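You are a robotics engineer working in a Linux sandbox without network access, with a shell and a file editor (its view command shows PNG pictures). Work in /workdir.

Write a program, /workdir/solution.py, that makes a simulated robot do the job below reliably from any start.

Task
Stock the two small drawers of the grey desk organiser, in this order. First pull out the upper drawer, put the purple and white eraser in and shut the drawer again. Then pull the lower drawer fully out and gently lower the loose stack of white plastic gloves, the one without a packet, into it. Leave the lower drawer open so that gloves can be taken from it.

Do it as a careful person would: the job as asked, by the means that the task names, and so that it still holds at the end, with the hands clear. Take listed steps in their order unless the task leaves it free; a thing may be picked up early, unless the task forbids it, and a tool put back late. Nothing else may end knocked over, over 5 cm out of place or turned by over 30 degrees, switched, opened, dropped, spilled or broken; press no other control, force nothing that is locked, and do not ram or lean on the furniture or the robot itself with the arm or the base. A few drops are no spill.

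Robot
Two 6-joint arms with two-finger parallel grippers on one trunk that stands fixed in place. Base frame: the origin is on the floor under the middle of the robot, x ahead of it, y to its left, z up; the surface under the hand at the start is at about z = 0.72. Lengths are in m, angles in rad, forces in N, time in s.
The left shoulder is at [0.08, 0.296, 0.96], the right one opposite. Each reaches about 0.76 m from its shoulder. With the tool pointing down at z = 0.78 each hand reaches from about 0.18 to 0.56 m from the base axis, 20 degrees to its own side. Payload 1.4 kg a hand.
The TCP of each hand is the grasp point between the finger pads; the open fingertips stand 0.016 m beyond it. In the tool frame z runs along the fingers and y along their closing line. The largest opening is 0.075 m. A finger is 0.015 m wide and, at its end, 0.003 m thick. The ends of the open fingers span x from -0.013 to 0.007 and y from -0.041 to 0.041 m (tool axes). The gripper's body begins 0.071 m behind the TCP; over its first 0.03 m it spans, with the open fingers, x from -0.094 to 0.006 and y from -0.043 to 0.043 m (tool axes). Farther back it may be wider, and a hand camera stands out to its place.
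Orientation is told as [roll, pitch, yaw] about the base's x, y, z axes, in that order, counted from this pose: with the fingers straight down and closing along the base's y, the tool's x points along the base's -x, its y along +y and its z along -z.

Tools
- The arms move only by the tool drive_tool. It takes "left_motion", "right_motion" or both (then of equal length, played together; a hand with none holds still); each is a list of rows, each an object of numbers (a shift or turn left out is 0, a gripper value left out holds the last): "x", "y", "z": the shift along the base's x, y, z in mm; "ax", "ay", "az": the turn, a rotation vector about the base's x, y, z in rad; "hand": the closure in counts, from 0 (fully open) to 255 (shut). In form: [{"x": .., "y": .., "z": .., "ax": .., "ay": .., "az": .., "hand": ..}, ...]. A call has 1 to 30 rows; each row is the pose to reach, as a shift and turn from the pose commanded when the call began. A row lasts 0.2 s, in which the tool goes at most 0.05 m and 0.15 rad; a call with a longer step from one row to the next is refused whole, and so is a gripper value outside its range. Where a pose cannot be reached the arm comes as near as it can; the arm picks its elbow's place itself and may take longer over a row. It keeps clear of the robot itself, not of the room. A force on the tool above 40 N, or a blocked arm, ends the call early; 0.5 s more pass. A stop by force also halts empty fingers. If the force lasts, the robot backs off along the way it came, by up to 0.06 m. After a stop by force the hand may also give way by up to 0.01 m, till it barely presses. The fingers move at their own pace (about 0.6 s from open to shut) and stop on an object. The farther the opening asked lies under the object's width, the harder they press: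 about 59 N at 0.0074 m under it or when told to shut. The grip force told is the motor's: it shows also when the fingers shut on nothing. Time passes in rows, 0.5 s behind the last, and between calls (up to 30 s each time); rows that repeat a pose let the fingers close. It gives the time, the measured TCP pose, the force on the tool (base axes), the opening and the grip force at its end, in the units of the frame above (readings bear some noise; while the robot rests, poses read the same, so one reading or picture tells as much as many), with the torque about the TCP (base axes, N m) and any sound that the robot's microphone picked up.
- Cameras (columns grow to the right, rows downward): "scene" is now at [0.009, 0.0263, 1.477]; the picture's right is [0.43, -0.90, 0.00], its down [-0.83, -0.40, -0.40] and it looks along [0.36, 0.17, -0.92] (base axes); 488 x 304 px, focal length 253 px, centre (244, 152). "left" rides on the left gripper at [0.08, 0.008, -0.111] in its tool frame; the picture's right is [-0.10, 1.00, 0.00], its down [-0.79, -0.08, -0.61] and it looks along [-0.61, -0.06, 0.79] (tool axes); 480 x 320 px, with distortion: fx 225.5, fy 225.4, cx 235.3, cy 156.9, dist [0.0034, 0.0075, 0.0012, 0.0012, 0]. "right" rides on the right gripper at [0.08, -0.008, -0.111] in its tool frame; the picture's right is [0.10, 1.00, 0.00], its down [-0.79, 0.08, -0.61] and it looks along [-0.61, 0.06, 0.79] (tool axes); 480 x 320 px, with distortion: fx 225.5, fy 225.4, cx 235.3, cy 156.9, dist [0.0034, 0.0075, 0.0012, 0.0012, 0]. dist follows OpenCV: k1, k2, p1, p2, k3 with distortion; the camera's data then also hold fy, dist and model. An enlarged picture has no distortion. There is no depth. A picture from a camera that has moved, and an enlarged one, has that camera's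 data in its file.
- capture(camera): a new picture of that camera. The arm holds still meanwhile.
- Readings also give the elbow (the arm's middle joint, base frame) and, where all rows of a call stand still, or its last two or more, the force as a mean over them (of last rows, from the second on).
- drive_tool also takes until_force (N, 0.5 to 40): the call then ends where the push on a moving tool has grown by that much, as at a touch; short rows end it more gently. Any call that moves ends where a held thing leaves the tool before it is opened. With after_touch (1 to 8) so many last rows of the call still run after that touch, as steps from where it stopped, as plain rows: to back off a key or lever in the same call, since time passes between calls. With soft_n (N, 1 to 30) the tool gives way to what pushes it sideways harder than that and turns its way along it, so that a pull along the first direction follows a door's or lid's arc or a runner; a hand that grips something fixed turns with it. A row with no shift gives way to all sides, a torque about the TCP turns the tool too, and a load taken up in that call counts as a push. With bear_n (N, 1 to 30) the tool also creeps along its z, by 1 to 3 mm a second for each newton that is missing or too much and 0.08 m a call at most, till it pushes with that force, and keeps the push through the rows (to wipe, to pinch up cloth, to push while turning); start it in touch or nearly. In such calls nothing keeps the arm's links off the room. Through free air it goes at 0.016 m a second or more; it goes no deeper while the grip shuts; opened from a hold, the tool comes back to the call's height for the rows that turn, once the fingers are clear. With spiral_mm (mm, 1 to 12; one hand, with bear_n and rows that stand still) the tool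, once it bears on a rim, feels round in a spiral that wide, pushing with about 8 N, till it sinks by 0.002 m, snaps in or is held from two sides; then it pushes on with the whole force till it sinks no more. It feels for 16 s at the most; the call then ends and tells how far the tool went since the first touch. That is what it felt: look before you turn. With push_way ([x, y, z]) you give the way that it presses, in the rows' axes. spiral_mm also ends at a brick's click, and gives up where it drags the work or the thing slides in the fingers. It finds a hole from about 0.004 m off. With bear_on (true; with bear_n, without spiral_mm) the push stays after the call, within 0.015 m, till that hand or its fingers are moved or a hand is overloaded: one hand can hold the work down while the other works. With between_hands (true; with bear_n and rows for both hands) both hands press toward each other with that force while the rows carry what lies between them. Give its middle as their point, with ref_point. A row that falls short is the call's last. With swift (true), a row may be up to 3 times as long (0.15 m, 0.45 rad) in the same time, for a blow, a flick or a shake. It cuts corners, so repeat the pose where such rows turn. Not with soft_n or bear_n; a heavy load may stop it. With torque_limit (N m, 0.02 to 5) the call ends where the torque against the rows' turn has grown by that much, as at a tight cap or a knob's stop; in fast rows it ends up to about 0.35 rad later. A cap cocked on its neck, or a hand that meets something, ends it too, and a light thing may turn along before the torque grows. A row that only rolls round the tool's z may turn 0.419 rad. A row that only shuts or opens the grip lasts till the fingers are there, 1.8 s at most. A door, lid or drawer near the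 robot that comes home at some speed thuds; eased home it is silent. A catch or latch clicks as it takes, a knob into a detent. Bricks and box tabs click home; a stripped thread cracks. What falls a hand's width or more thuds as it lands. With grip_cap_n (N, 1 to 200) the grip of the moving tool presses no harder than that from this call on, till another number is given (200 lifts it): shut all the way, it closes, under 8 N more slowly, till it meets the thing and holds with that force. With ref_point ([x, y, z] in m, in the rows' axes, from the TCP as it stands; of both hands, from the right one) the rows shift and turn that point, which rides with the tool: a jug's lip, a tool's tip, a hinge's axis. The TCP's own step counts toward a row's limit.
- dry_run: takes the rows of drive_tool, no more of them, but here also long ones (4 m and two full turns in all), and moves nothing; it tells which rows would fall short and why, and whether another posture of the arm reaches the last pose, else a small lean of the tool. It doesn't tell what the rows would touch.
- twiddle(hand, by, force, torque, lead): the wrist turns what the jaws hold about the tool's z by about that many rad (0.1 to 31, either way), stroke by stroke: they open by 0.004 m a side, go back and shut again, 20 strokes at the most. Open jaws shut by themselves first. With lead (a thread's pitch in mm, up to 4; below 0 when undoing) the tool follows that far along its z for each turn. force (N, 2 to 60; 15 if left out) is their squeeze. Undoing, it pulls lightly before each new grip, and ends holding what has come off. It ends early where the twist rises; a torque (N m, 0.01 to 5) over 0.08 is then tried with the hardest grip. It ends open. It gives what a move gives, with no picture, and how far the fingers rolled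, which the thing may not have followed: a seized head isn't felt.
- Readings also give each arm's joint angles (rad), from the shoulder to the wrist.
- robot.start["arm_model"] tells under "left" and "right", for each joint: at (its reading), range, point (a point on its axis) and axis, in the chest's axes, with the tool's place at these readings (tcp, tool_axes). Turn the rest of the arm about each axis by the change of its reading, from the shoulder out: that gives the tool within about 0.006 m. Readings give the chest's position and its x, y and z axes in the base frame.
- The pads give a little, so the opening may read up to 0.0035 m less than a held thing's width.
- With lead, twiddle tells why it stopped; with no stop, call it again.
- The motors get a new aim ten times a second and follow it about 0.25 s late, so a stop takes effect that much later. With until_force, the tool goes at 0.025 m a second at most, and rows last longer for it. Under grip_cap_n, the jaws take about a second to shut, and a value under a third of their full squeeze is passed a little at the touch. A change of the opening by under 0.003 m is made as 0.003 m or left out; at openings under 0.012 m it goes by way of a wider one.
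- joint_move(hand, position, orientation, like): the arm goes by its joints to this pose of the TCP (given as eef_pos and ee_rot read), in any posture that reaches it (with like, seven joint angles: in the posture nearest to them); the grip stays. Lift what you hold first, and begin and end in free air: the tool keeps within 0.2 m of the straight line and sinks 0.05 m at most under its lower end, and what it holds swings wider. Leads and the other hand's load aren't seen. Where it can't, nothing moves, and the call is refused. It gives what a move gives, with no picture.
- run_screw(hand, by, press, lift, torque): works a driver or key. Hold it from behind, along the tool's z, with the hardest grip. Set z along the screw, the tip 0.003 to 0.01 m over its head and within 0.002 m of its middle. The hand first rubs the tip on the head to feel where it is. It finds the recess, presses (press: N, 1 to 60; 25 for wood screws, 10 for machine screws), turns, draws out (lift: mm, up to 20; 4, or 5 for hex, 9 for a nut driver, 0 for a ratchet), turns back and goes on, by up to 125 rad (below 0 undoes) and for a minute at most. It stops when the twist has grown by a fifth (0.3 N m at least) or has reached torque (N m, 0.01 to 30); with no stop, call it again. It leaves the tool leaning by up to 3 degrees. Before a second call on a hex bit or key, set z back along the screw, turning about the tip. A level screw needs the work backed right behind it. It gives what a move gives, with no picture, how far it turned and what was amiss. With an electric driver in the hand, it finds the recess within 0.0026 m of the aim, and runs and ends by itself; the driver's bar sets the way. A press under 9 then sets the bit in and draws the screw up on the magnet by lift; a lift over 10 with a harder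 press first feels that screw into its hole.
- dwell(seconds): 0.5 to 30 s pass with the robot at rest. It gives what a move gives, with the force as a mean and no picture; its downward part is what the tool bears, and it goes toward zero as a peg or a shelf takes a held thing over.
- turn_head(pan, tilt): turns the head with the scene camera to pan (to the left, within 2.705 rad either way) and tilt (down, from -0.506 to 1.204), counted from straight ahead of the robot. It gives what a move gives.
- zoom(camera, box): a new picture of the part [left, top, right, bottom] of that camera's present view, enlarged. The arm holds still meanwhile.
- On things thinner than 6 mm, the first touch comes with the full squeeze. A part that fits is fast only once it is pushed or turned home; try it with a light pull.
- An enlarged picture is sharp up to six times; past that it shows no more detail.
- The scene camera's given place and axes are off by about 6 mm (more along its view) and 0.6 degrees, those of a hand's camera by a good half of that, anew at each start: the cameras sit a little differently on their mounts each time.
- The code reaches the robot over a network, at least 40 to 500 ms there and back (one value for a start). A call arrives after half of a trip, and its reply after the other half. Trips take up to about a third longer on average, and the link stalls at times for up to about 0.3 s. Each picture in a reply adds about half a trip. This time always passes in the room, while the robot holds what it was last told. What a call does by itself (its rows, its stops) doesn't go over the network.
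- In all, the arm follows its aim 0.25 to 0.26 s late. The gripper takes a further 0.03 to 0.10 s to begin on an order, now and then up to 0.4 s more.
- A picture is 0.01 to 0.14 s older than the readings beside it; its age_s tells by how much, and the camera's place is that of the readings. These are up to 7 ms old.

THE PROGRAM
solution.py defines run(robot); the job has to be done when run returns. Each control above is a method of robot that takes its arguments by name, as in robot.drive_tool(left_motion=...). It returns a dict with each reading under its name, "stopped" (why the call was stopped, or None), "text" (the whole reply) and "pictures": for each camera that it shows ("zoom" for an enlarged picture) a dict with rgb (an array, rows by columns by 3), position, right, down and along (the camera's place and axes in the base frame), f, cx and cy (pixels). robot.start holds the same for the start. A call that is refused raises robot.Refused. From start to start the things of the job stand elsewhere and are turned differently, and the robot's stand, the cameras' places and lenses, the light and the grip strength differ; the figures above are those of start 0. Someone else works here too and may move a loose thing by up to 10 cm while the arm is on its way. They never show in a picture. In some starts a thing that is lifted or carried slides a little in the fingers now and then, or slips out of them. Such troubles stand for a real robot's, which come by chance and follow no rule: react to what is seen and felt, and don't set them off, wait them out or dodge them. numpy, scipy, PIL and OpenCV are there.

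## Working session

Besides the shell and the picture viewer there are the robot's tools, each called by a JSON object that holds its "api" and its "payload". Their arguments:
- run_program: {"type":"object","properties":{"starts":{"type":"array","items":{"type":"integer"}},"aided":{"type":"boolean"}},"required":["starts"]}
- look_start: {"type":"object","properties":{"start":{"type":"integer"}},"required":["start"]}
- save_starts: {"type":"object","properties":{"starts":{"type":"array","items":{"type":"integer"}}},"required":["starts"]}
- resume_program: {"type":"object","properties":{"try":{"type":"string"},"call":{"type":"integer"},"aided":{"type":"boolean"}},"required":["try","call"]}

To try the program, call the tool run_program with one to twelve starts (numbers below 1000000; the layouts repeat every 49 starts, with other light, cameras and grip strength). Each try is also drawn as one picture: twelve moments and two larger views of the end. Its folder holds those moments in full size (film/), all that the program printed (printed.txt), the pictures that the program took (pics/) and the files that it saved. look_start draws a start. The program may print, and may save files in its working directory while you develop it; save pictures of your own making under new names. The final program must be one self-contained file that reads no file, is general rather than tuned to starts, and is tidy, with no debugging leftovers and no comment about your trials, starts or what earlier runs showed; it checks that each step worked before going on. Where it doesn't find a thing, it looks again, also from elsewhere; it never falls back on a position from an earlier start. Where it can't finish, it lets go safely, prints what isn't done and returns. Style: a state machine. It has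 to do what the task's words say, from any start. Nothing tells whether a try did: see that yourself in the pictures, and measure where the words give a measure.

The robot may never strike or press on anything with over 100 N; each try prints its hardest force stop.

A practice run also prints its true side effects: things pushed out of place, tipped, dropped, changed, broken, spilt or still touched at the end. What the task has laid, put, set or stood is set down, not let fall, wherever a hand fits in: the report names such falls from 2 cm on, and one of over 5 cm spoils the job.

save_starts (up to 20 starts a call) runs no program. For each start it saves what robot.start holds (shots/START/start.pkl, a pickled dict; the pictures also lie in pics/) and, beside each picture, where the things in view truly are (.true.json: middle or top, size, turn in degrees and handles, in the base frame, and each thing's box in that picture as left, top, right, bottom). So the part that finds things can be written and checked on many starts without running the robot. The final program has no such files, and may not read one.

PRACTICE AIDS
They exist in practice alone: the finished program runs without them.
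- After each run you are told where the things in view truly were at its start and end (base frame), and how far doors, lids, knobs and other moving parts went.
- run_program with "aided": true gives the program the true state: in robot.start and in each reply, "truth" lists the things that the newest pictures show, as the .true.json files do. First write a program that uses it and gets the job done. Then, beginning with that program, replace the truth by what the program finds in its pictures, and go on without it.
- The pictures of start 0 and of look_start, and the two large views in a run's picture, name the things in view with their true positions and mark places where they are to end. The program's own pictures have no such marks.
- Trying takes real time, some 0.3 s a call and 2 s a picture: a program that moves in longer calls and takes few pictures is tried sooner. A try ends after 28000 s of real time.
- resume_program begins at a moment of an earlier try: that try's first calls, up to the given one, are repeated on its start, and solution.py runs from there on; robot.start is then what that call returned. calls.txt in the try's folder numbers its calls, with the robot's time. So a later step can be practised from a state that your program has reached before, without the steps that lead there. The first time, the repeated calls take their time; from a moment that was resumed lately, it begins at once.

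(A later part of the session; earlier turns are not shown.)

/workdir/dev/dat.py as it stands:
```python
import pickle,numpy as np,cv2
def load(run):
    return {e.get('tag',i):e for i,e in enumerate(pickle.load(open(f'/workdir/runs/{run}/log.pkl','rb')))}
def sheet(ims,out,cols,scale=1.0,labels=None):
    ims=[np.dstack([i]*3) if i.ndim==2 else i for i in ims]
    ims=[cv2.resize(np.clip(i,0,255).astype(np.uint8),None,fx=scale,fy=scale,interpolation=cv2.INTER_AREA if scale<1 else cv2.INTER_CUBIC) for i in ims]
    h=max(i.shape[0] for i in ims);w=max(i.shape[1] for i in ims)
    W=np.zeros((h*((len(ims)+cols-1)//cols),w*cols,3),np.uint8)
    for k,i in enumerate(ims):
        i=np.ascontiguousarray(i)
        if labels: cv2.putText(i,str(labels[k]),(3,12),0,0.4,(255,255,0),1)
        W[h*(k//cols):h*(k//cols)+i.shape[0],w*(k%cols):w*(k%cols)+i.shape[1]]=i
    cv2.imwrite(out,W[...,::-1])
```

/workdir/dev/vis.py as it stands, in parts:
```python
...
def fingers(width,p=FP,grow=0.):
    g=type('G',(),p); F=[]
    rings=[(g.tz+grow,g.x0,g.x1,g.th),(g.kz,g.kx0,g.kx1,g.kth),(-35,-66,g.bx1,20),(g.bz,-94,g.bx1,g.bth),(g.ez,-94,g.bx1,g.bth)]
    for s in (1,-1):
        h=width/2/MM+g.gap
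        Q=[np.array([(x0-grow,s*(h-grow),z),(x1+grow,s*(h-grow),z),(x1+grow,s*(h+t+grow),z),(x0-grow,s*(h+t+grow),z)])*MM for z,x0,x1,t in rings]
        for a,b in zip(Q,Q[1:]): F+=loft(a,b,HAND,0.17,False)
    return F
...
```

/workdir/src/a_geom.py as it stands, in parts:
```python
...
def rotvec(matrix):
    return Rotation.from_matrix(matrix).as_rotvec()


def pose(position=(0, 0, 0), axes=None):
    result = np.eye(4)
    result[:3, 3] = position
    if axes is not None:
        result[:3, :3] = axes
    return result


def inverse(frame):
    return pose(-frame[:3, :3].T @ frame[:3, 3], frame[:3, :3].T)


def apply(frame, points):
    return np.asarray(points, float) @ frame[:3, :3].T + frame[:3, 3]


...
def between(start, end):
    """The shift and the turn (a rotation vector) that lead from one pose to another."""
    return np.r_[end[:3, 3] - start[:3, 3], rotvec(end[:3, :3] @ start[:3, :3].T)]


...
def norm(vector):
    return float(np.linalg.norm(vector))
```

```bash
cd /workdir; cat > src/b_models.py <<'E'
# ---------------------------------------------------------------------------------------------
# Shapes of the organiser and of the hand
#
# The organiser's frame has its origin on the table, at the front of the drawers and in their
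# middle; x runs into the organiser and z up. Boxes are (x0, x1, y0, y1, z0, z1, tone), in mm.
# ---------------------------------------------------------------------------------------------

Face = namedtuple("Face", "corners normal shade part")
TABLE, BEYOND, HAND, BODY, UPPER, LOWER = range(6)

TABLE_Z = 0.72
STROKE = 145 * MM
DRAWER_RISE = {LOWER: 0.0, UPPER: 50.7 * MM}
DRAWER_FACE_X = -1 * MM
DRAWER_INNER_Y = 46 * MM
DRAWER_FLOOR_Z = 8 * MM
DRAWER_RIM_Z = 50.6 * MM
LIP_X, LIP_Z = -7 * MM, 49.1 * MM

BODY_BOXES = [
    (0, 184, 52.2, 55, 0, 112.3, 1.0),              # walls of the drawer column
    (0, 184, -54.6, -51.8, 0, 112.3, 1.0),
    (181.2, 184, -231, 55, 0, 112.3, 1.0),          # back wall
    (0.4, 3.2, -51.8, 52.2, 103.3, 112.3, 1.0),     # rail, roof, shelf and base of the column
    (3.2, 181.2, -51.8, 52.2, 103.3, 105.8, 1.0),
    (3.5, 181.2, -51.8, 52.2, 53.2, 55.8, 0.5),
    (0.4, 181.2, -51.8, 52.2, 0, 5.4, 0.8),
    (4, 181.2, -51.8, 52.2, 5.4, 103.3, 0.3),       # the dark inside
    (0.7, 3.3, -228.2, -54.6, 0, 43.5, 1.0),        # walls and floor of the open bins
    (61.5, 63.7, -228.2, -54.6, 0, 49.3, 1.0),
    (116.5, 118.7, -228.2, -54.6, 0, 77.7, 1.0),
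    (3.3, 181.2, -228.2, -54.6, 0, 5.4, 0.4),
]
BIN_END_WALL = [(0, 0), (184, 0), (184, 112.3), (10, 43.5), (0, 43.5)]
DRAWER_BOXES = [
    (-7, -0.9, -48.9, 48.9, 47.8, 50.6, 1.2),       # lip
    (-0.9, 1.4, -48.2, 48.2, 6.1, 50.6, 1.0),       # front, sides and floor
    (1.4, 175, -48.2, -46, 6.1, 50.6, 1.0),
    (1.4, 175, 46, 48.2, 6.1, 50.6, 1.0),
    (1.4, 175, -46, 46, 6.1, 8, 0.7),
]

# Sections of a finger in the tool frame, in mm: z, x0, x1 and y0, y1 beyond half the opening.
FINGER_SECTIONS = [(16, -7.5, 5.4, -0.1, 2.5), (-10.4, -34.4, 4.9, 1.0, 7.6),
                   (-35, -66, 4, 0.7, 18.6), (-50, -94, 4, 0.7, 28), (-71, -94, 4, 0.7, 28)]
TIP = np.array([-1.0, 0.0, 16.0]) * MM
MAX_OPENING = 75 * MM


def loft(first, second, part, tone):
    """The faces of the convex solid that joins two polygons."""
    first, second = np.array(first, float) * MM, np.array(second, float) * MM
    middle = (first.mean(0) + second.mean(0)) / 2
    sides = [np.array([first[i - 1], first[i], second[i], second[i - 1]]) for i in range(len(first))]
    faces = []
    for corners in [first, second] + sides:
        normal = np.cross(corners, np.roll(corners, -1, 0)).sum(0)
        normal /= norm(normal)
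        if normal @ (corners.mean(0) - middle) < 0:
            corners, normal = corners[::-1], -normal
        light = 1.0 if part == HAND else 0.72 + 0.28 * normal[2] + 0.1 * abs(normal[0])
        faces.append(Face(corners, normal, tone * light, part))
    return faces


def rectangle(x0, x1, y0, y1, z):
    return [(x0, y0, z), (x1, y0, z), (x1, y1, z), (x0, y1, z)]


def box_faces(boxes, part):
    return [face for *plan, z0, z1, tone in boxes
            for face in loft(rectangle(*plan, z0), rectangle(*plan, z1), part, tone)]


def placed(faces, frame):
    return [face._replace(corners=apply(frame, face.corners), normal=frame[:3, :3] @ face.normal)
            for face in faces]


BODY_FACES = box_faces(BODY_BOXES, BODY) + loft(
    [(x, -231, z) for x, z in BIN_END_WALL], [(x, -228.2, z) for x, z in BIN_END_WALL], BODY, 1.0)
DRAWER_FACES = {drawer: box_faces(DRAWER_BOXES, drawer) for drawer in (UPPER, LOWER)}


def drawer_frame(drawer, out):
    return pose((-out, 0, DRAWER_RISE[drawer]))


def organiser_faces(outs):
    """The organiser with each drawer drawn out by outs[drawer]."""
    return BODY_FACES + [face for drawer, out in outs.items()
                         for face in placed(DRAWER_FACES[drawer], drawer_frame(drawer, out))]


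def finger_faces(opening, margin=0.0):
    half, faces = opening / 2 / MM, []
    for side in (1, -1):
        rings = [rectangle(x0 - margin, x1 + margin, side * (half + y0 - margin),
                           side * (half + y1 + margin), z + margin)
                 for z, x0, x1, y0, y1 in FINGER_SECTIONS]
        for first, second in zip(rings, rings[1:]):
            faces += loft(first, second, HAND, 0.17)
    return faces


def hand_faces(opening):
    """What the hand hides from its own camera."""
    half = max(47, opening / 2 / MM + 30)
    return finger_faces(opening, 1.0) + box_faces([(-94, 8, -half, half, -100, -62, 0.17)], HAND)


E
cat > src/c_vision.py <<'E'
# ---------------------------------------------------------------------------------------------
# Drawing the shapes and aligning them with pictures
# ---------------------------------------------------------------------------------------------

@dataclass
class View:
    """A picture without distortion; the axes of its pose are right, down and along the view."""
    rgb: np.ndarray
    pose: np.ndarray
    f: float
    cx: float
    cy: float

    @classmethod
    def of(cls, picture):
        axes = np.array([picture["right"], picture["down"], picture["along"]]).T
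        return cls(picture["rgb"], pose(picture["position"], rot(rotvec(axes))),
                   picture["f"], picture["cx"], picture["cy"])

    def at(self, camera):
        return replace(self, pose=camera)

    def scaled(self, factor):
        rgb = cv2.resize(self.rgb, None, fx=factor, fy=factor, interpolation=cv2.INTER_AREA)
        return View(rgb, self.pose, self.f * factor, self.cx * factor, self.cy * factor)

    def project(self, points):
        local = apply(inverse(self.pose), points)
        return local[..., :2] / np.maximum(local[..., 2:], MM) * self.f + (self.cx, self.cy)

    def rays(self, pixels):
        plane = (np.asarray(pixels, float) - (self.cx, self.cy)) / self.f
        return np.concatenate([plane, np.ones_like(plane[..., :1])], -1) @ self.pose[:3, :3].T

    def at_height(self, pixels, z):
        """Where the pixels' rays meet the level z."""
        rays = self.rays(pixels)
        return self.pose[:3, 3] + rays * (z - self.pose[2, 3]) / np.minimum(rays[..., 2:], -0.02)


Drawing = namedtuple("Drawing", "shade nearness part")
Fit = namedtuple("Fit", "camera outs score")


def draw(faces, view, fine=2, table=True):
    """Draws faces as the view would show them: brightness, inverse depth and part, by pixel."""
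    height, width = view.rgb.shape[:2]
    u = (((np.arange(width * fine) + 0.5) / fine - view.cx) / view.f).astype(np.float32)
    v = (((np.arange(height * fine) + 0.5) / fine - view.cy) / view.f).astype(np.float32)
    axes, origin = view.pose[:3, :3], view.pose[:3, 3]

    def ramp(normal, a, b):
        normal = normal.astype(np.float32)
        return normal[0] * a[None, :] + (normal[1] * b + normal[2])[:, None]

    nearness = np.zeros((len(v), len(u)), np.float32)
    part = np.full(nearness.shape, BEYOND, np.uint8)
    shade = np.full(nearness.shape, 0.3 if table else 0.8, np.float32)
    if table:
        nearness = np.maximum(ramp(-axes[2] / origin[2], u, v), 0)
        part[(nearness > 0) & (ramp(axes[0], u, v) < nearness * (0.2 - origin[0]))] = TABLE
    for face in faces:
        distance = face.normal @ (face.corners[0] - origin)
        if distance > -1e-6:
            continue
        corners = (face.corners - origin) @ axes
        columns, rows = slice(None), slice(None)
        if corners[:, 2].min() > 5 * MM:
            plane = corners[:, :2] / corners[:, 2:]
            columns = slice(*np.searchsorted(u, [plane[:, 0].min(), plane[:, 0].max()]))
            rows = slice(*np.searchsorted(v, [plane[:, 1].min(), plane[:, 1].max()]))
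        a, b = u[columns], v[rows]
        near = ramp(face.normal @ axes / distance, a, b)
        inside = near > nearness[rows, columns]
        for side in np.cross(corners, np.roll(corners, -1, 0)).astype(np.float32):
            inside &= (side[0] * a)[None, :] <= -(side[1] * b + side[2])[:, None]
        np.copyto(nearness[rows, columns], near, where=inside)
        shade[rows, columns][inside] = face.shade
        part[rows, columns][inside] = face.part
    return Drawing(cv2.resize(shade, (width, height), interpolation=cv2.INTER_AREA),
                   nearness[::fine, ::fine].copy(), part[::fine, ::fine].copy())


def blur(image, sigma):
    return cv2.GaussianBlur(image, (0, 0), sigma)


def grown(image, radius):
    kernel = cv2.getStructuringElement(cv2.MORPH_ELLIPSE, (2 * radius + 1, 2 * radius + 1))
    if image.dtype == bool:
        return cv2.dilate(image.astype(np.uint8), kernel) > 0
    return cv2.dilate(image, kernel)


def slope(image):
    return np.stack([cv2.Sobel(image, -1, 1, 0, ksize=1), cv2.Sobel(image, -1, 0, 1, ksize=1)], -1) / 2


def edge_field(level, sigma):
    """Brightness gradients, evened out so that faint and strong edges count alike."""
    gradient = slope(blur(level, sigma)) * (2.5 * sigma)
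    return gradient / np.sqrt(blur((gradient ** 2).sum(2), 2 * sigma) + 0.03 ** 2)[..., None]


def seen_edges(view, sigma):
    grey = view.rgb.astype(np.float32).mean(2)
    return edge_field(np.log(grey + 0.15 * np.percentile(grey, 90) + 3), sigma)


def drawn_edges(drawing, sigma):
    return edge_field(np.log(drawing.shade + 0.12), sigma)


class Comparison:
    """How the edges of a drawing lie to those of a picture, and how they move with the camera."""

    def __init__(self, view, seen, drawing, sigma, hidden):
        drawn, radius = drawn_edges(drawing, sigma), int(2 * sigma + 1)
        power = (drawn ** 2).sum(2)
        agreement = blur((drawn * seen).sum(2), 2 * sigma) / np.sqrt(
            (blur(power, 2 * sigma) + 0.02) * (blur((seen ** 2).sum(2), 2 * sigma) + 0.02))
        used = ~grown(hidden, radius + 1) & (blur(power, sigma) > 0.15)
        used[:radius] = used[-radius:] = used[:, :radius] = used[:, -radius:] = False
        self.pixels = rows, columns = np.nonzero(used)
        a, b = (columns + 0.5 - view.cx) / view.f, (rows + 0.5 - view.cy) / view.f
        near, zero = grown(drawing.nearness, radius)[self.pixels], np.zeros(len(a))
        flow = view.f * np.stack([np.stack([-near, zero, a * near, a * b, -1 - a * a, b], 1),
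                                  np.stack([zero, -near, b * near, 1 + b * b, -a * b, -a], 1)], 1)
        self.jacobian = -slope((drawn + seen) / 2)[self.pixels] @ flow
        self.residual = (seen - drawn)[self.pixels]
        self.agreement = agreement[self.pixels]
        self.weight = np.clip(self.agreement, 0, 1) ** 2 / (4 * sigma ** 2)
        self.score = float(self.agreement.sum() / max(len(a), 200))
        self.near, self.radius = near, radius

    def owned_by(self, part, drawing):
        """Which of the used pixels lie at an edge of that part."""
        own = np.where(drawing.part == part, drawing.nearness, 0)
        return grown(own, self.radius)[self.pixels] >= self.near

    def step(self, jacobian, offset, spread):
        """The change that fits best, for unknowns that are offset from a guess of that spread."""
        weighted = (jacobian * self.weight[:, None, None]).reshape(-1, len(spread)).T
        prior = np.asarray(spread, float) ** -2
        return 1.3 * np.linalg.solve(weighted @ jacobian.reshape(-1, len(spread)) + np.diag(prior),
                                     weighted @ self.residual.ravel() - prior * offset)


def stepped(camera, step):
    return camera @ pose(step[:3], rot(step[3:6]))


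def offset_from(guess, camera):
    return between(np.eye(4), inverse(guess) @ camera)


# Scale of the picture, blur in pixels and number of steps, from rough to fine.
ROUGH_TO_FINE = ((0.25, 1.5, 6), (0.5, 1.5, 5), (1, 1.5, 4), (1, 0.9, 4))


def align_organiser(view, outs, hand=(), loose=(), levels=ROUGH_TO_FINE, spread=(0.01, 0.04)):
    """Refines the view's pose in the organiser's frame, and how far the loose drawers are out.

    hand holds the faces, in the camera's frame, that travel with the camera and hide the view.
    """
    camera, outs = view.pose, dict(outs)
    spreads = [spread[0]] * 3 + [spread[1]] * 3 + [0.02] * len(loose)
    for factor, sigma, count in levels:
        small = view.scaled(factor)
        seen = seen_edges(small, sigma)
        for _ in range(count):
            drawing = draw(organiser_faces(outs) + placed(hand, camera), small.at(camera))
            match = Comparison(small, seen, drawing, np.hypot(sigma, 0.6 * factor),
                               np.isin(drawing.part, (HAND, BEYOND)))
            slide = match.jacobian[..., :3] @ camera[0, :3]
            slides = [slide * match.owned_by(drawer, drawing)[:, None] for drawer in loose]
            step = match.step(np.dstack([match.jacobian] + slides),
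                              np.r_[offset_from(view.pose, camera), np.zeros(len(loose))], spreads)
            camera = stepped(camera, step)
            for drawer, change in zip(loose, step[6:]):
                outs[drawer] = float(np.clip(outs[drawer] + change, -3 * MM, STROKE + 5 * MM))
            if np.abs(np.r_[step[:3], step[3:6] * 0.15, step[6:]]).max() < 0.04 * MM / factor:
                break
    return Fit(camera, outs, match.score)


def aim_at_organiser(view, outs, hand=(), reach=0.14, rolls=(-4 * DEG, 0, 4 * DEG)):
    """Turns the view's pose, by up to reach, so that the organiser lies roughly where it is seen."""
    distance = norm(view.pose[:3, 3] - (0.05, -0.05, 0.05))
    small = view.scaled(min(1.0, max(90, 330 * distance) / view.f))
    margin = int(reach * small.f)
    covered = grown(draw(placed(hand, view.pose), small, 1).part == HAND, 2)
    seen = seen_edges(small, 1.2) * ~covered[..., None]
    seen = cv2.copyMakeBorder(seen, margin, margin, margin, margin, cv2.BORDER_CONSTANT)
    best = (-np.inf, view.pose)
    for roll in rolls:
        camera = view.pose @ pose(axes=rot(Z * roll))
        drawing = draw(organiser_faces(outs), small.at(camera))
        rows, columns = np.nonzero(drawing.part >= BODY)
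        if len(rows) < 50:
            continue
        drawn = drawn_edges(drawing, 1.2) * ~grown(drawing.part == BEYOND, 2)[..., None]
        _, peak, _, (x, y) = cv2.minMaxLoc(cv2.matchTemplate(seen, drawn, cv2.TM_CCORR))
        peak /= (drawn ** 2).sum() + 50
        if peak > best[0]:
            drawn_ray = np.array([columns.mean() - small.cx, rows.mean() - small.cy, small.f])
            seen_ray = drawn_ray + (x - margin, y - margin, 0)
            turn = np.cross(seen_ray, drawn_ray) / norm(seen_ray) / norm(drawn_ray)
            best = (peak, camera @ pose(axes=rot(turn)))
    return best


def align_fingers(view, opening):
    """Refines the pose of a hand's camera in the tool frame by the outline of the fingers."""
    faces, camera = finger_faces(opening), view.pose
    for factor, sigma, count in ((0.125, 2, 6), (0.25, 2, 6), (0.5, 2, 6), (1, 2, 5), (1, 1.2, 5)):
        small = view.scaled(factor)
        seen = seen_edges(small, sigma)
        for _ in range(count):
            drawing = draw(faces, small.at(camera), table=False)
            hidden = np.zeros(drawing.part.shape, bool)
            hidden[max(0, int(small.at(camera).project(-35 * MM * Z)[1])):] = True
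            match = Comparison(small, seen, drawing, np.hypot(sigma, 0.6 * factor), hidden)
            camera = stepped(camera, match.step(match.jacobian, offset_from(view.pose, camera),
                                                [0.005, 0.005, 0.01, 0.001, 0.001, 0.002]))
    return Fit(camera, {}, match.score)


E
cat > src/d_chain.py <<'E'
# ---------------------------------------------------------------------------------------------
# The arm
# ---------------------------------------------------------------------------------------------

class Chain:
    """The kinematics of an arm's six turning joints."""

    def __init__(self, model, chest):
        self.joints = [i for i, (low, high) in enumerate(model["range"]) if high > low]
        self.home = np.array(model["at"])[self.joints]
        self.low, self.high = np.array(model["range"])[self.joints].T
        self.points = apply(chest, model["point"])[self.joints]
        axes = np.array(model["axis"])[self.joints] @ chest[:3, :3].T
        self.axes = axes / np.linalg.norm(axes, axis=1, keepdims=True)
        self.crosses = [np.cross(np.eye(3), axis) for axis in self.axes]
        self.tool = chest @ pose(model["tcp"], rot(rotvec(np.array(model["tool_axes"]).T)))

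    def unfold(self, angles):
        """The tool's pose, and a point on each joint's axis and that axis."""
        frame, points, axes = np.eye(4), [], []
        for angle, point, axis, cross in zip(angles - self.home, self.points, self.axes, self.crosses):
            points.append(apply(frame, point))
            axes.append(frame[:3, :3] @ axis)
            turn = np.eye(3) + np.sin(angle) * cross + (1 - np.cos(angle)) * cross @ cross
            frame = frame @ pose(point - turn @ point, turn)
        return frame @ self.tool, np.array(points), np.array(axes)

    def forward(self, angles):
        return self.unfold(angles)[0]

    def jacobian(self, angles):
        tool, points, axes = self.unfold(angles)
        return tool, np.vstack([np.cross(axes, tool[:3, 3] - points).T, axes.T])

    def solve(self, target, seed, margin=0.02):
        """The joint angles that come nearest to the target, and by how much they miss it."""
        angles, weights = np.array(seed, float), np.array([1, 1, 1, 0.15, 0.15, 0.15])
        for _ in range(40):
            tool, jacobian = self.jacobian(angles)
            error, jacobian = between(tool, target) * weights, jacobian * weights[:, None]
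            if norm(error) < 2e-5:
                break
            step = np.linalg.solve(jacobian.T @ jacobian + (1e-6 + 0.3 * error @ error) * np.eye(6),
                                   jacobian.T @ error)
            angles = np.clip(angles + step / max(1, norm(step) / 0.5), self.low + margin, self.high - margin)
        return angles, norm(error)


def read_pose(reading, side):
    turn = Rotation.from_euler("xyz", reading[side + "_ee_rot"]).as_matrix()
    return pose(reading[side + "_eef_pos"], turn @ TOOL_DOWN)


E
cat > dev/mods.py <<'E'
import glob,sys,pickle,time
sys.path.insert(0,'/workdir/dev')
for _f in sorted(glob.glob('/workdir/src/*.py')): exec(compile(open(_f).read(),_f,'exec'))
from dat import load,sheet
np.set_printoptions(precision=2,suppress=True,linewidth=170)
def overlay(view,faces,k=2,table=True):
    im=cv2.resize(np.clip(view.rgb*(200/np.percentile(view.rgb,99)),0,255).astype(np.uint8),None,fx=k,fy=k,interpolation=cv2.INTER_CUBIC)
    big=View(im,view.pose,view.f*k,view.cx*k,view.cy*k)
    im[cv2.Canny((np.clip(draw(faces,big,1,table).shade,0,1.25)*200).astype(np.uint8),15,25)>0]=(255,60,0)
    return im
E
cat > dev/t2.py <<'E'
from mods import *
out=[]
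for s in (0,4,9,11,12,15):
    L=load(f'008_start{s}'); st=pickle.load(open(f'/workdir/runs/008_start{s}/start.pkl','rb'))
    E0=inverse(read_pose(st,'left'))@View.of(st['pictures']['left']).pose
    ch=Chain(st['arm_model']['left'],pose(st['chest position']))
    for tag in ('U20_z','L20_z','over_z'):
        f=align_fingers(View.of(L[tag]['pic']).at(E0),L[tag]['state']['left_width']); d=offset_from(E0,f.camera)
        print(s,tag,'eye %.2f'%f.score,d/MM,'tip',apply(inverse(f.camera),TIP)/MM)
    eye=f.camera
    for tag in ('over_z','U50_z','U20','U20_z','L20','L20_z','V0','V1','V2','V4'):
        e=L[tag]; v=View.of(e['pic']); H=[t for t in e['truth'] if t['name'].startswith('upper')][0]
        O=pose(np.array(H['centre'])+[-0.087,0,-0.069]); tool=v.pose@inverse(E0)
        hand=placed(hand_faces(e['state']['left_width']),inverse(eye)); outs={UPPER:0,LOWER:0}
        v=v.at(inverse(O)@tool@eye); t0=time.time()
        pk,c=aim_at_organiser(v,outs,hand)
        f=align_organiser(v.at(c),outs,hand)
        true=O@f.camera@inverse(eye); d=between(tool,true)
        q=ch.solve(tool,np.array(e['state']['left_joint angles'])[ch.joints])[0]; qt=ch.solve(true,q,-1)[0]
        print(s,tag.ljust(8),'%.2f %.2f'%(pk,f.score),d[:3]*1000,d[3:]/DEG,'dq',np.round((qt-q)*1000),'%.1fs'%(time.time()-t0))
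        out.append((s,tag,f.score,q,tool,true))
pickle.dump(out,open('/workdir/tmp/errs.pkl','wb'))
E
cd dev; python3 t2.py
```

```text
0 U20_z eye 0.76 [ 0.71 -3.05  0.43  0.04 -0.01 -1.1 ] tip [ -0.18 -10.36 150.18]
0 L20_z eye 0.79 [ 0.8  -3.2   1.32  0.11 -0.39 -0.9 ] tip [ -0.22 -10.2  149.29]
0 over_z eye 0.94 [ 0.83 -2.85  1.35  1.06 -0.24 -1.46] tip [ -0.27 -10.41 149.27]
0 over_z   0.48 0.61 [-5.24 -2.49  7.2 ] [ 0.32 -2.52 -2.09] dq [ 19. -54.  41. -32.   8. -27.] 0.5s
0 U50_z    0.53 0.66 [-9.42 -1.   12.14] [ 1.3  -2.67 -0.92] dq [ 19. -14.  53. -88.  19. -44.] 0.6s
0 U20      0.57 0.74 [-10.48  -2.29  12.58] [ 1.33 -2.71 -1.17] dq [ 20. -19.  59. -90.  14. -45.] 0.6s
0 U20_z    0.61 0.70 [-10.46  -2.28  12.67] [ 1.32 -2.69 -1.17] dq [ 20. -19.  58. -89.  14. -44.] 0.6s
0 L20      0.42 0.70 [-10.19  -1.75  11.6 ] [ 1.32 -3.47 -0.97] dq [  20.    8.   53. -125.   20.  -49.] 0.5s
0 L20_z    0.43 0.62 [-9.82 -1.72 12.27] [ 1.31 -2.76 -1.11] dq [ 18.  -8.  55. -99.  14. -45.] 0.5s
0 V0       0.54 0.70 [-4.04 -2.64  5.28] [-0.11 -2.72 -2.61] dq [ 14. -55.  63. -57.   1. -34.] 0.5s
0 V1       0.53 0.74 [-3.37 -1.71  7.  ] [ 0.42 -2.9  -2.27] dq [ 10. -58.  68. -61.   2. -34.] 0.5s
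0 V2       0.49 0.70 [-4.21 -5.11  6.01] [-0.6  -1.08 -2.11] dq [ 16. -29.  25. -24.  -4. -22.] 0.5s
0 V4       0.61 0.75 [-3.77 -3.61  7.44] [-0.02 -2.49 -2.1 ] dq [ 21. -48.  49. -45.  13. -25.] 0.5s
4 U20_z eye 0.80 [ 2.94 -1.26  1.69 -0.02  0.04  0.85] tip [ -2.03 -11.75 149.27]
4 L20_z eye 0.82 [ 3.   -1.3   2.3   0.16 -0.05  0.3 ] tip [ -2.07 -11.68 148.66]
4 over_z eye 0.94 [ 3.16 -1.04  1.73  0.9   0.15  1.48] tip [ -2.28 -11.83 149.24]
4 over_z   0.48 0.62 [-5.15 -1.64  7.88] [-2.43 -2.56 -0.83] dq [-12. -66.  48. -35. -42.  -3.] 0.5s
4 U50_z    0.52 0.67 [-10.07   0.16  12.13] [-0.74 -3.28 -0.8 ] dq [   7.   -5.   62. -119.   -3.  -11.] 0.5s
4 U20      0.56 0.76 [-9.69  2.12 12.32] [-1.41 -3.08 -2.29] dq [ -15.  -18.   76. -120.  -54.  -12.] 0.5s
4 U20_z    0.57 0.70 [-9.64  2.13 12.44] [-1.44 -3.02 -2.33] dq [ -15.  -20.   76. -118.  -55.  -12.] 0.5s
4 L20      0.45 0.71 [-9.45  2.12 11.79] [-1.49 -3.45 -2.1 ] dq [ -13.    5.   70. -144.  -49.  -12.] 0.5s
4 L20_z    0.46 0.63 [-9.21  2.12 12.28] [-1.5  -3.07 -2.17] dq [ -14.   -5.   71. -129.  -52.  -11.] 0.5s
4 V0       0.57 0.71 [-4.33 -1.94  5.59] [-2.59 -2.89 -0.49] dq [-11. -65.  75. -67. -40.  -4.] 0.5s
4 V1       0.48 0.76 [-4.29  0.95  6.35] [-2.23 -3.51 -0.51] dq [-21. -69.  81. -75. -46. -10.] 0.5s
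4 V2       0.40 0.56 [-10.45  -4.2    8.8 ] [-2.98 -0.4   0.69] dq [  8. -60.  56. -24. -28.  35.] 0.5s
4 V4       0.53 0.77 [-5.73  0.36  5.53] [-3.16 -2.39 -0.69] dq [-15. -71.  71. -60. -44.  -6.] 0.5s
9 U20_z eye 0.80 [-3.14 -2.45  6.28 -0.03 -0.83 -2.75] tip [  2.56 -11.47 144.44]
9 L20_z eye 0.76 [-3.15 -2.44  6.21 -0.05 -0.83 -3.13] tip [  2.58 -11.48 144.51]
9 over_z eye 0.94 [-3.26 -1.94  4.12  0.63 -0.72 -4.92] tip [  2.69 -11.88 146.61]
9 over_z   0.51 0.59 [-4.4  -1.52  5.25] [ 0.02 -1.55 -3.55] dq [  5. -43.  44. -38. -21. -56.] 0.5s
9 U50_z    0.57 0.64 [-5.85 -1.24 10.97] [ 2.26 -1.53 -2.44] dq [  5. -28.  50. -57. -17. -67.] 0.5s
9 U20      0.56 0.74 [-7.31 -2.85 11.28] [ 2.29 -1.52 -2.74] dq [  8. -32.  58. -60. -20. -67.] 0.5s
9 U20_z    0.58 0.70 [-7.32 -2.9  11.23] [ 2.26 -1.52 -2.72] dq [  8. -32.  58. -60. -20. -66.] 0.5s
9 L20      0.48 0.71 [-7.21 -2.83 10.23] [ 2.25 -2.44 -2.5 ] dq [ 10. -10.  56. -96. -10. -73.] 0.5s
9 L20_z    0.49 0.68 [-7.01 -2.59 10.65] [ 2.21 -1.84 -2.72] dq [  8. -20.  58. -78. -18. -69.] 0.5s
9 V0       0.51 0.68 [-4.19 -2.21  4.42] [-0.89 -1.81 -3.92] dq [  5. -49.  67. -61. -24. -60.] 0.5s
9 V1       0.51 0.72 [-1.67 -2.06  5.73] [-0.56 -1.76 -3.82] dq [  0. -46.  57. -50. -28. -61.] 0.5s
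9 V2       0.46 0.54 [-8.41 -1.75  6.85] [-0.54 -0.31 -2.8 ] dq [ 11. -46.  56. -30. -17. -36.] 0.5s
9 V4       0.58 0.72 [-1.65 -3.64  6.05] [-0.43 -0.95 -3.62] dq [  4. -38.  39. -34. -23. -57.] 0.5s
11 U20_z eye 0.86 [-1.08 -0.21  5.45 -0.3  -0.74 -2.93] tip [  0.46 -13.79 145.08]
11 L20_z eye 0.57 [-1.    0.29  3.16 -0.11 -0.63 -1.55] tip [  0.35 -14.27 147.37]
11 over_z eye 0.95 [-1.17  0.26  4.44  0.3  -0.59 -5.08] tip [  0.56 -14.17 146.1 ]
11 over_z   0.57 0.60 [-3.25  1.66  2.35] [ 0.08 -0.52 -0.47] dq [ -3. -22.  22. -10.  -4. -11.] 0.5s
11 U50_z    0.60 0.68 [-2.85 -2.01  1.7 ] [ 0.47  0.13 -0.79] dq [  3. -12.  16.  -2.  -8. -11.] 0.5s
11 U20      0.65 0.75 [-3.46 -1.72  1.43] [ 0.44  0.12 -0.99] dq [  1. -13.  21.  -7. -13. -12.] 0.6s
11 U20_z    0.68 0.69 [-3.5  -1.74  1.54] [ 0.41  0.16 -0.96] dq [  1. -14.  21.  -6. -12. -11.] 0.5s
11 L20      0.58 0.72 [-3.41 -1.16  0.64] [ 0.4  -0.68 -0.78] dq [  2.   1.  21. -35.  -8. -14.] 0.6s
11 L20_z    0.61 0.69 [-3.25 -1.06  1.05] [ 0.33 -0.26 -0.99] dq [ -0.  -6.  22. -23. -14. -13.] 0.5s
11 V0       0.68 0.71 [-2.08 -0.11  2.07] [ 0.02 -0.58 -0.93] dq [  1. -20.  26. -17.  -4. -15.] 0.5s
11 V1       0.51 0.73 [-2.31 -0.43  2.4 ] [-0.31 -0.43 -0.85] dq [ -2. -20.  25. -13. -12. -13.] 0.5s
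11 V2       0.42 0.70 [-0.17  5.87  5.16] [-0.12  0.69 -1.13] dq [-15. -12.  -3.  19. -20. -30.] 0.5s
11 V4       0.63 0.78 [-1.52  0.86  2.6 ] [-0.03 -0.02 -0.68] dq [ -3. -14.  10.   2.  -7. -13.] 0.5s
12 U20_z eye 0.80 [ 2.86 -0.26  4.87 -0.07 -0.63 -1.71] tip [ -3.05 -12.49 146.27]
12 L20_z eye 0.57 [ 2.87 -0.19  4.18 -0.17 -0.61 -1.47] tip [ -3.07 -12.58 146.96]
12 over_z eye 0.93 [ 2.79  0.11  4.37  0.54 -0.37 -0.6 ] tip [ -3.04 -12.77 146.77]
12 over_z   0.60 0.60 [-2.2   4.19 -2.6 ] [ 0.92  1.33 -1.68] dq [-12.   6.  -4.  17. -16. -39.] 0.5s
12 U50_z    0.63 0.67 [ 4.67  3.67 -4.06] [ 2.34  1.35 -1.37] dq [-22.   6. -11.  26. -32. -45.] 0.5s
12 U20      0.57 0.71 [ 3.79  1.63 -3.99] [ 2.18  1.46 -1.54] dq [-15.   4. -12.  31. -30. -40.] 0.5s
12 U20_z    0.62 0.66 [ 3.75  1.6  -4.  ] [ 2.18  1.43 -1.5 ] dq [-15.   4. -12.  30. -29. -40.] 0.5s
12 L20      0.51 0.67 [ 4.02  2.24 -4.45] [ 2.3   1.22 -1.56] dq [-16.   8. -12.  23. -30. -45.] 0.5s
12 L20_z    0.53 0.59 [ 3.98  2.44 -4.37] [ 2.25  1.22 -1.71] dq [-18.   8. -10.  20. -34. -46.] 0.5s
12 V0       0.57 0.70 [-2.07  3.34  0.04] [ 0.36  1.41 -2.09] dq [ -9.   7. -14.  28. -16. -43.] 0.5s
12 V1       0.50 0.72 [-1.75  2.95 -0.58] [-0.05  1.27 -1.81] dq [-12.   3.  -8.  24. -22. -38.] 0.5s
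12 V2       0.33 0.59 [-3.03  8.76  3.86] [ 1.44  2.58 -0.98] dq [-17.   0. -28.  71. -20. -30.] 0.5s
12 V4       0.63 0.74 [ 1.84  5.42 -1.05] [ 0.88  1.54 -1.74] dq [-23.   5. -11.  25. -23. -50.] 0.5s
15 U20_z eye 0.85 [ 0.88 -1.96 14.84 -0.24 -0.43 -0.17] tip [ -0.08 -11.11 136.13]
15 L20_z eye 0.74 [ 0.95 -1.76 13.84 -0.06 -0.23  1.17] tip [ -0.2  -11.28 137.14]
15 over_z eye 0.93 [ 0.85 -1.65 14.69  0.64 -0.19  2.38] tip [ -0.11 -11.3  136.29]
15 over_z   0.59 0.58 [-2.91  2.1   0.58] [-0.65  0.18 -0.88] dq [ -9. -17.  22.  -9. -23. -14.] 0.5s
15 U50_z    0.65 0.64 [-0.31  3.56 -1.54] [ 0.33  0.37 -1.27] dq [-13.  -6.  20. -13. -32. -17.] 0.5s
15 U20      0.60 0.69 [-1.57  1.63 -1.66] [ 0.3   0.39 -1.53] dq [ -9.  -8.  24. -14. -32. -16.] 0.5s
15 U20_z    0.65 0.66 [-1.71  1.69 -1.65] [ 0.24  0.35 -1.57] dq [ -9.  -8.  26. -16. -33. -15.] 0.4s
15 L20      0.53 0.54 [-13.54   4.42   3.09] [-0.04  1.09 -2.13] dq [ -6. -54.  99. -32. -44.  -9.] 0.5s
15 L20_z    0.50 0.60 [ 0.47  1.49 -1.42] [ 0.23  1.57 -1.64] dq [-12. -16.  12.  27. -41.  -9.] 0.6s
15 V0       0.65 0.68 [-3.16  0.41  1.43] [-0.86  0.02 -0.98] dq [ -4. -21.  31. -17. -20. -15.] 0.5s
15 V1       0.52 0.71 [-3.93  1.29  0.08] [-1.    0.16 -0.86] dq [ -8. -21.  34. -15. -25. -14.] 0.5s
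15 V2       0.40 0.61 [-4.52  3.69  7.51] [-0.59  2.39 -0.12] dq [-11.  -4. -31.  61. -36.  -1.] 0.5s
15 V4       0.63 0.71 [-1.65  4.15 -0.16] [-0.81  0.71 -0.87] dq [-15. -16.  20.  -5. -30. -20.] 0.5s
```

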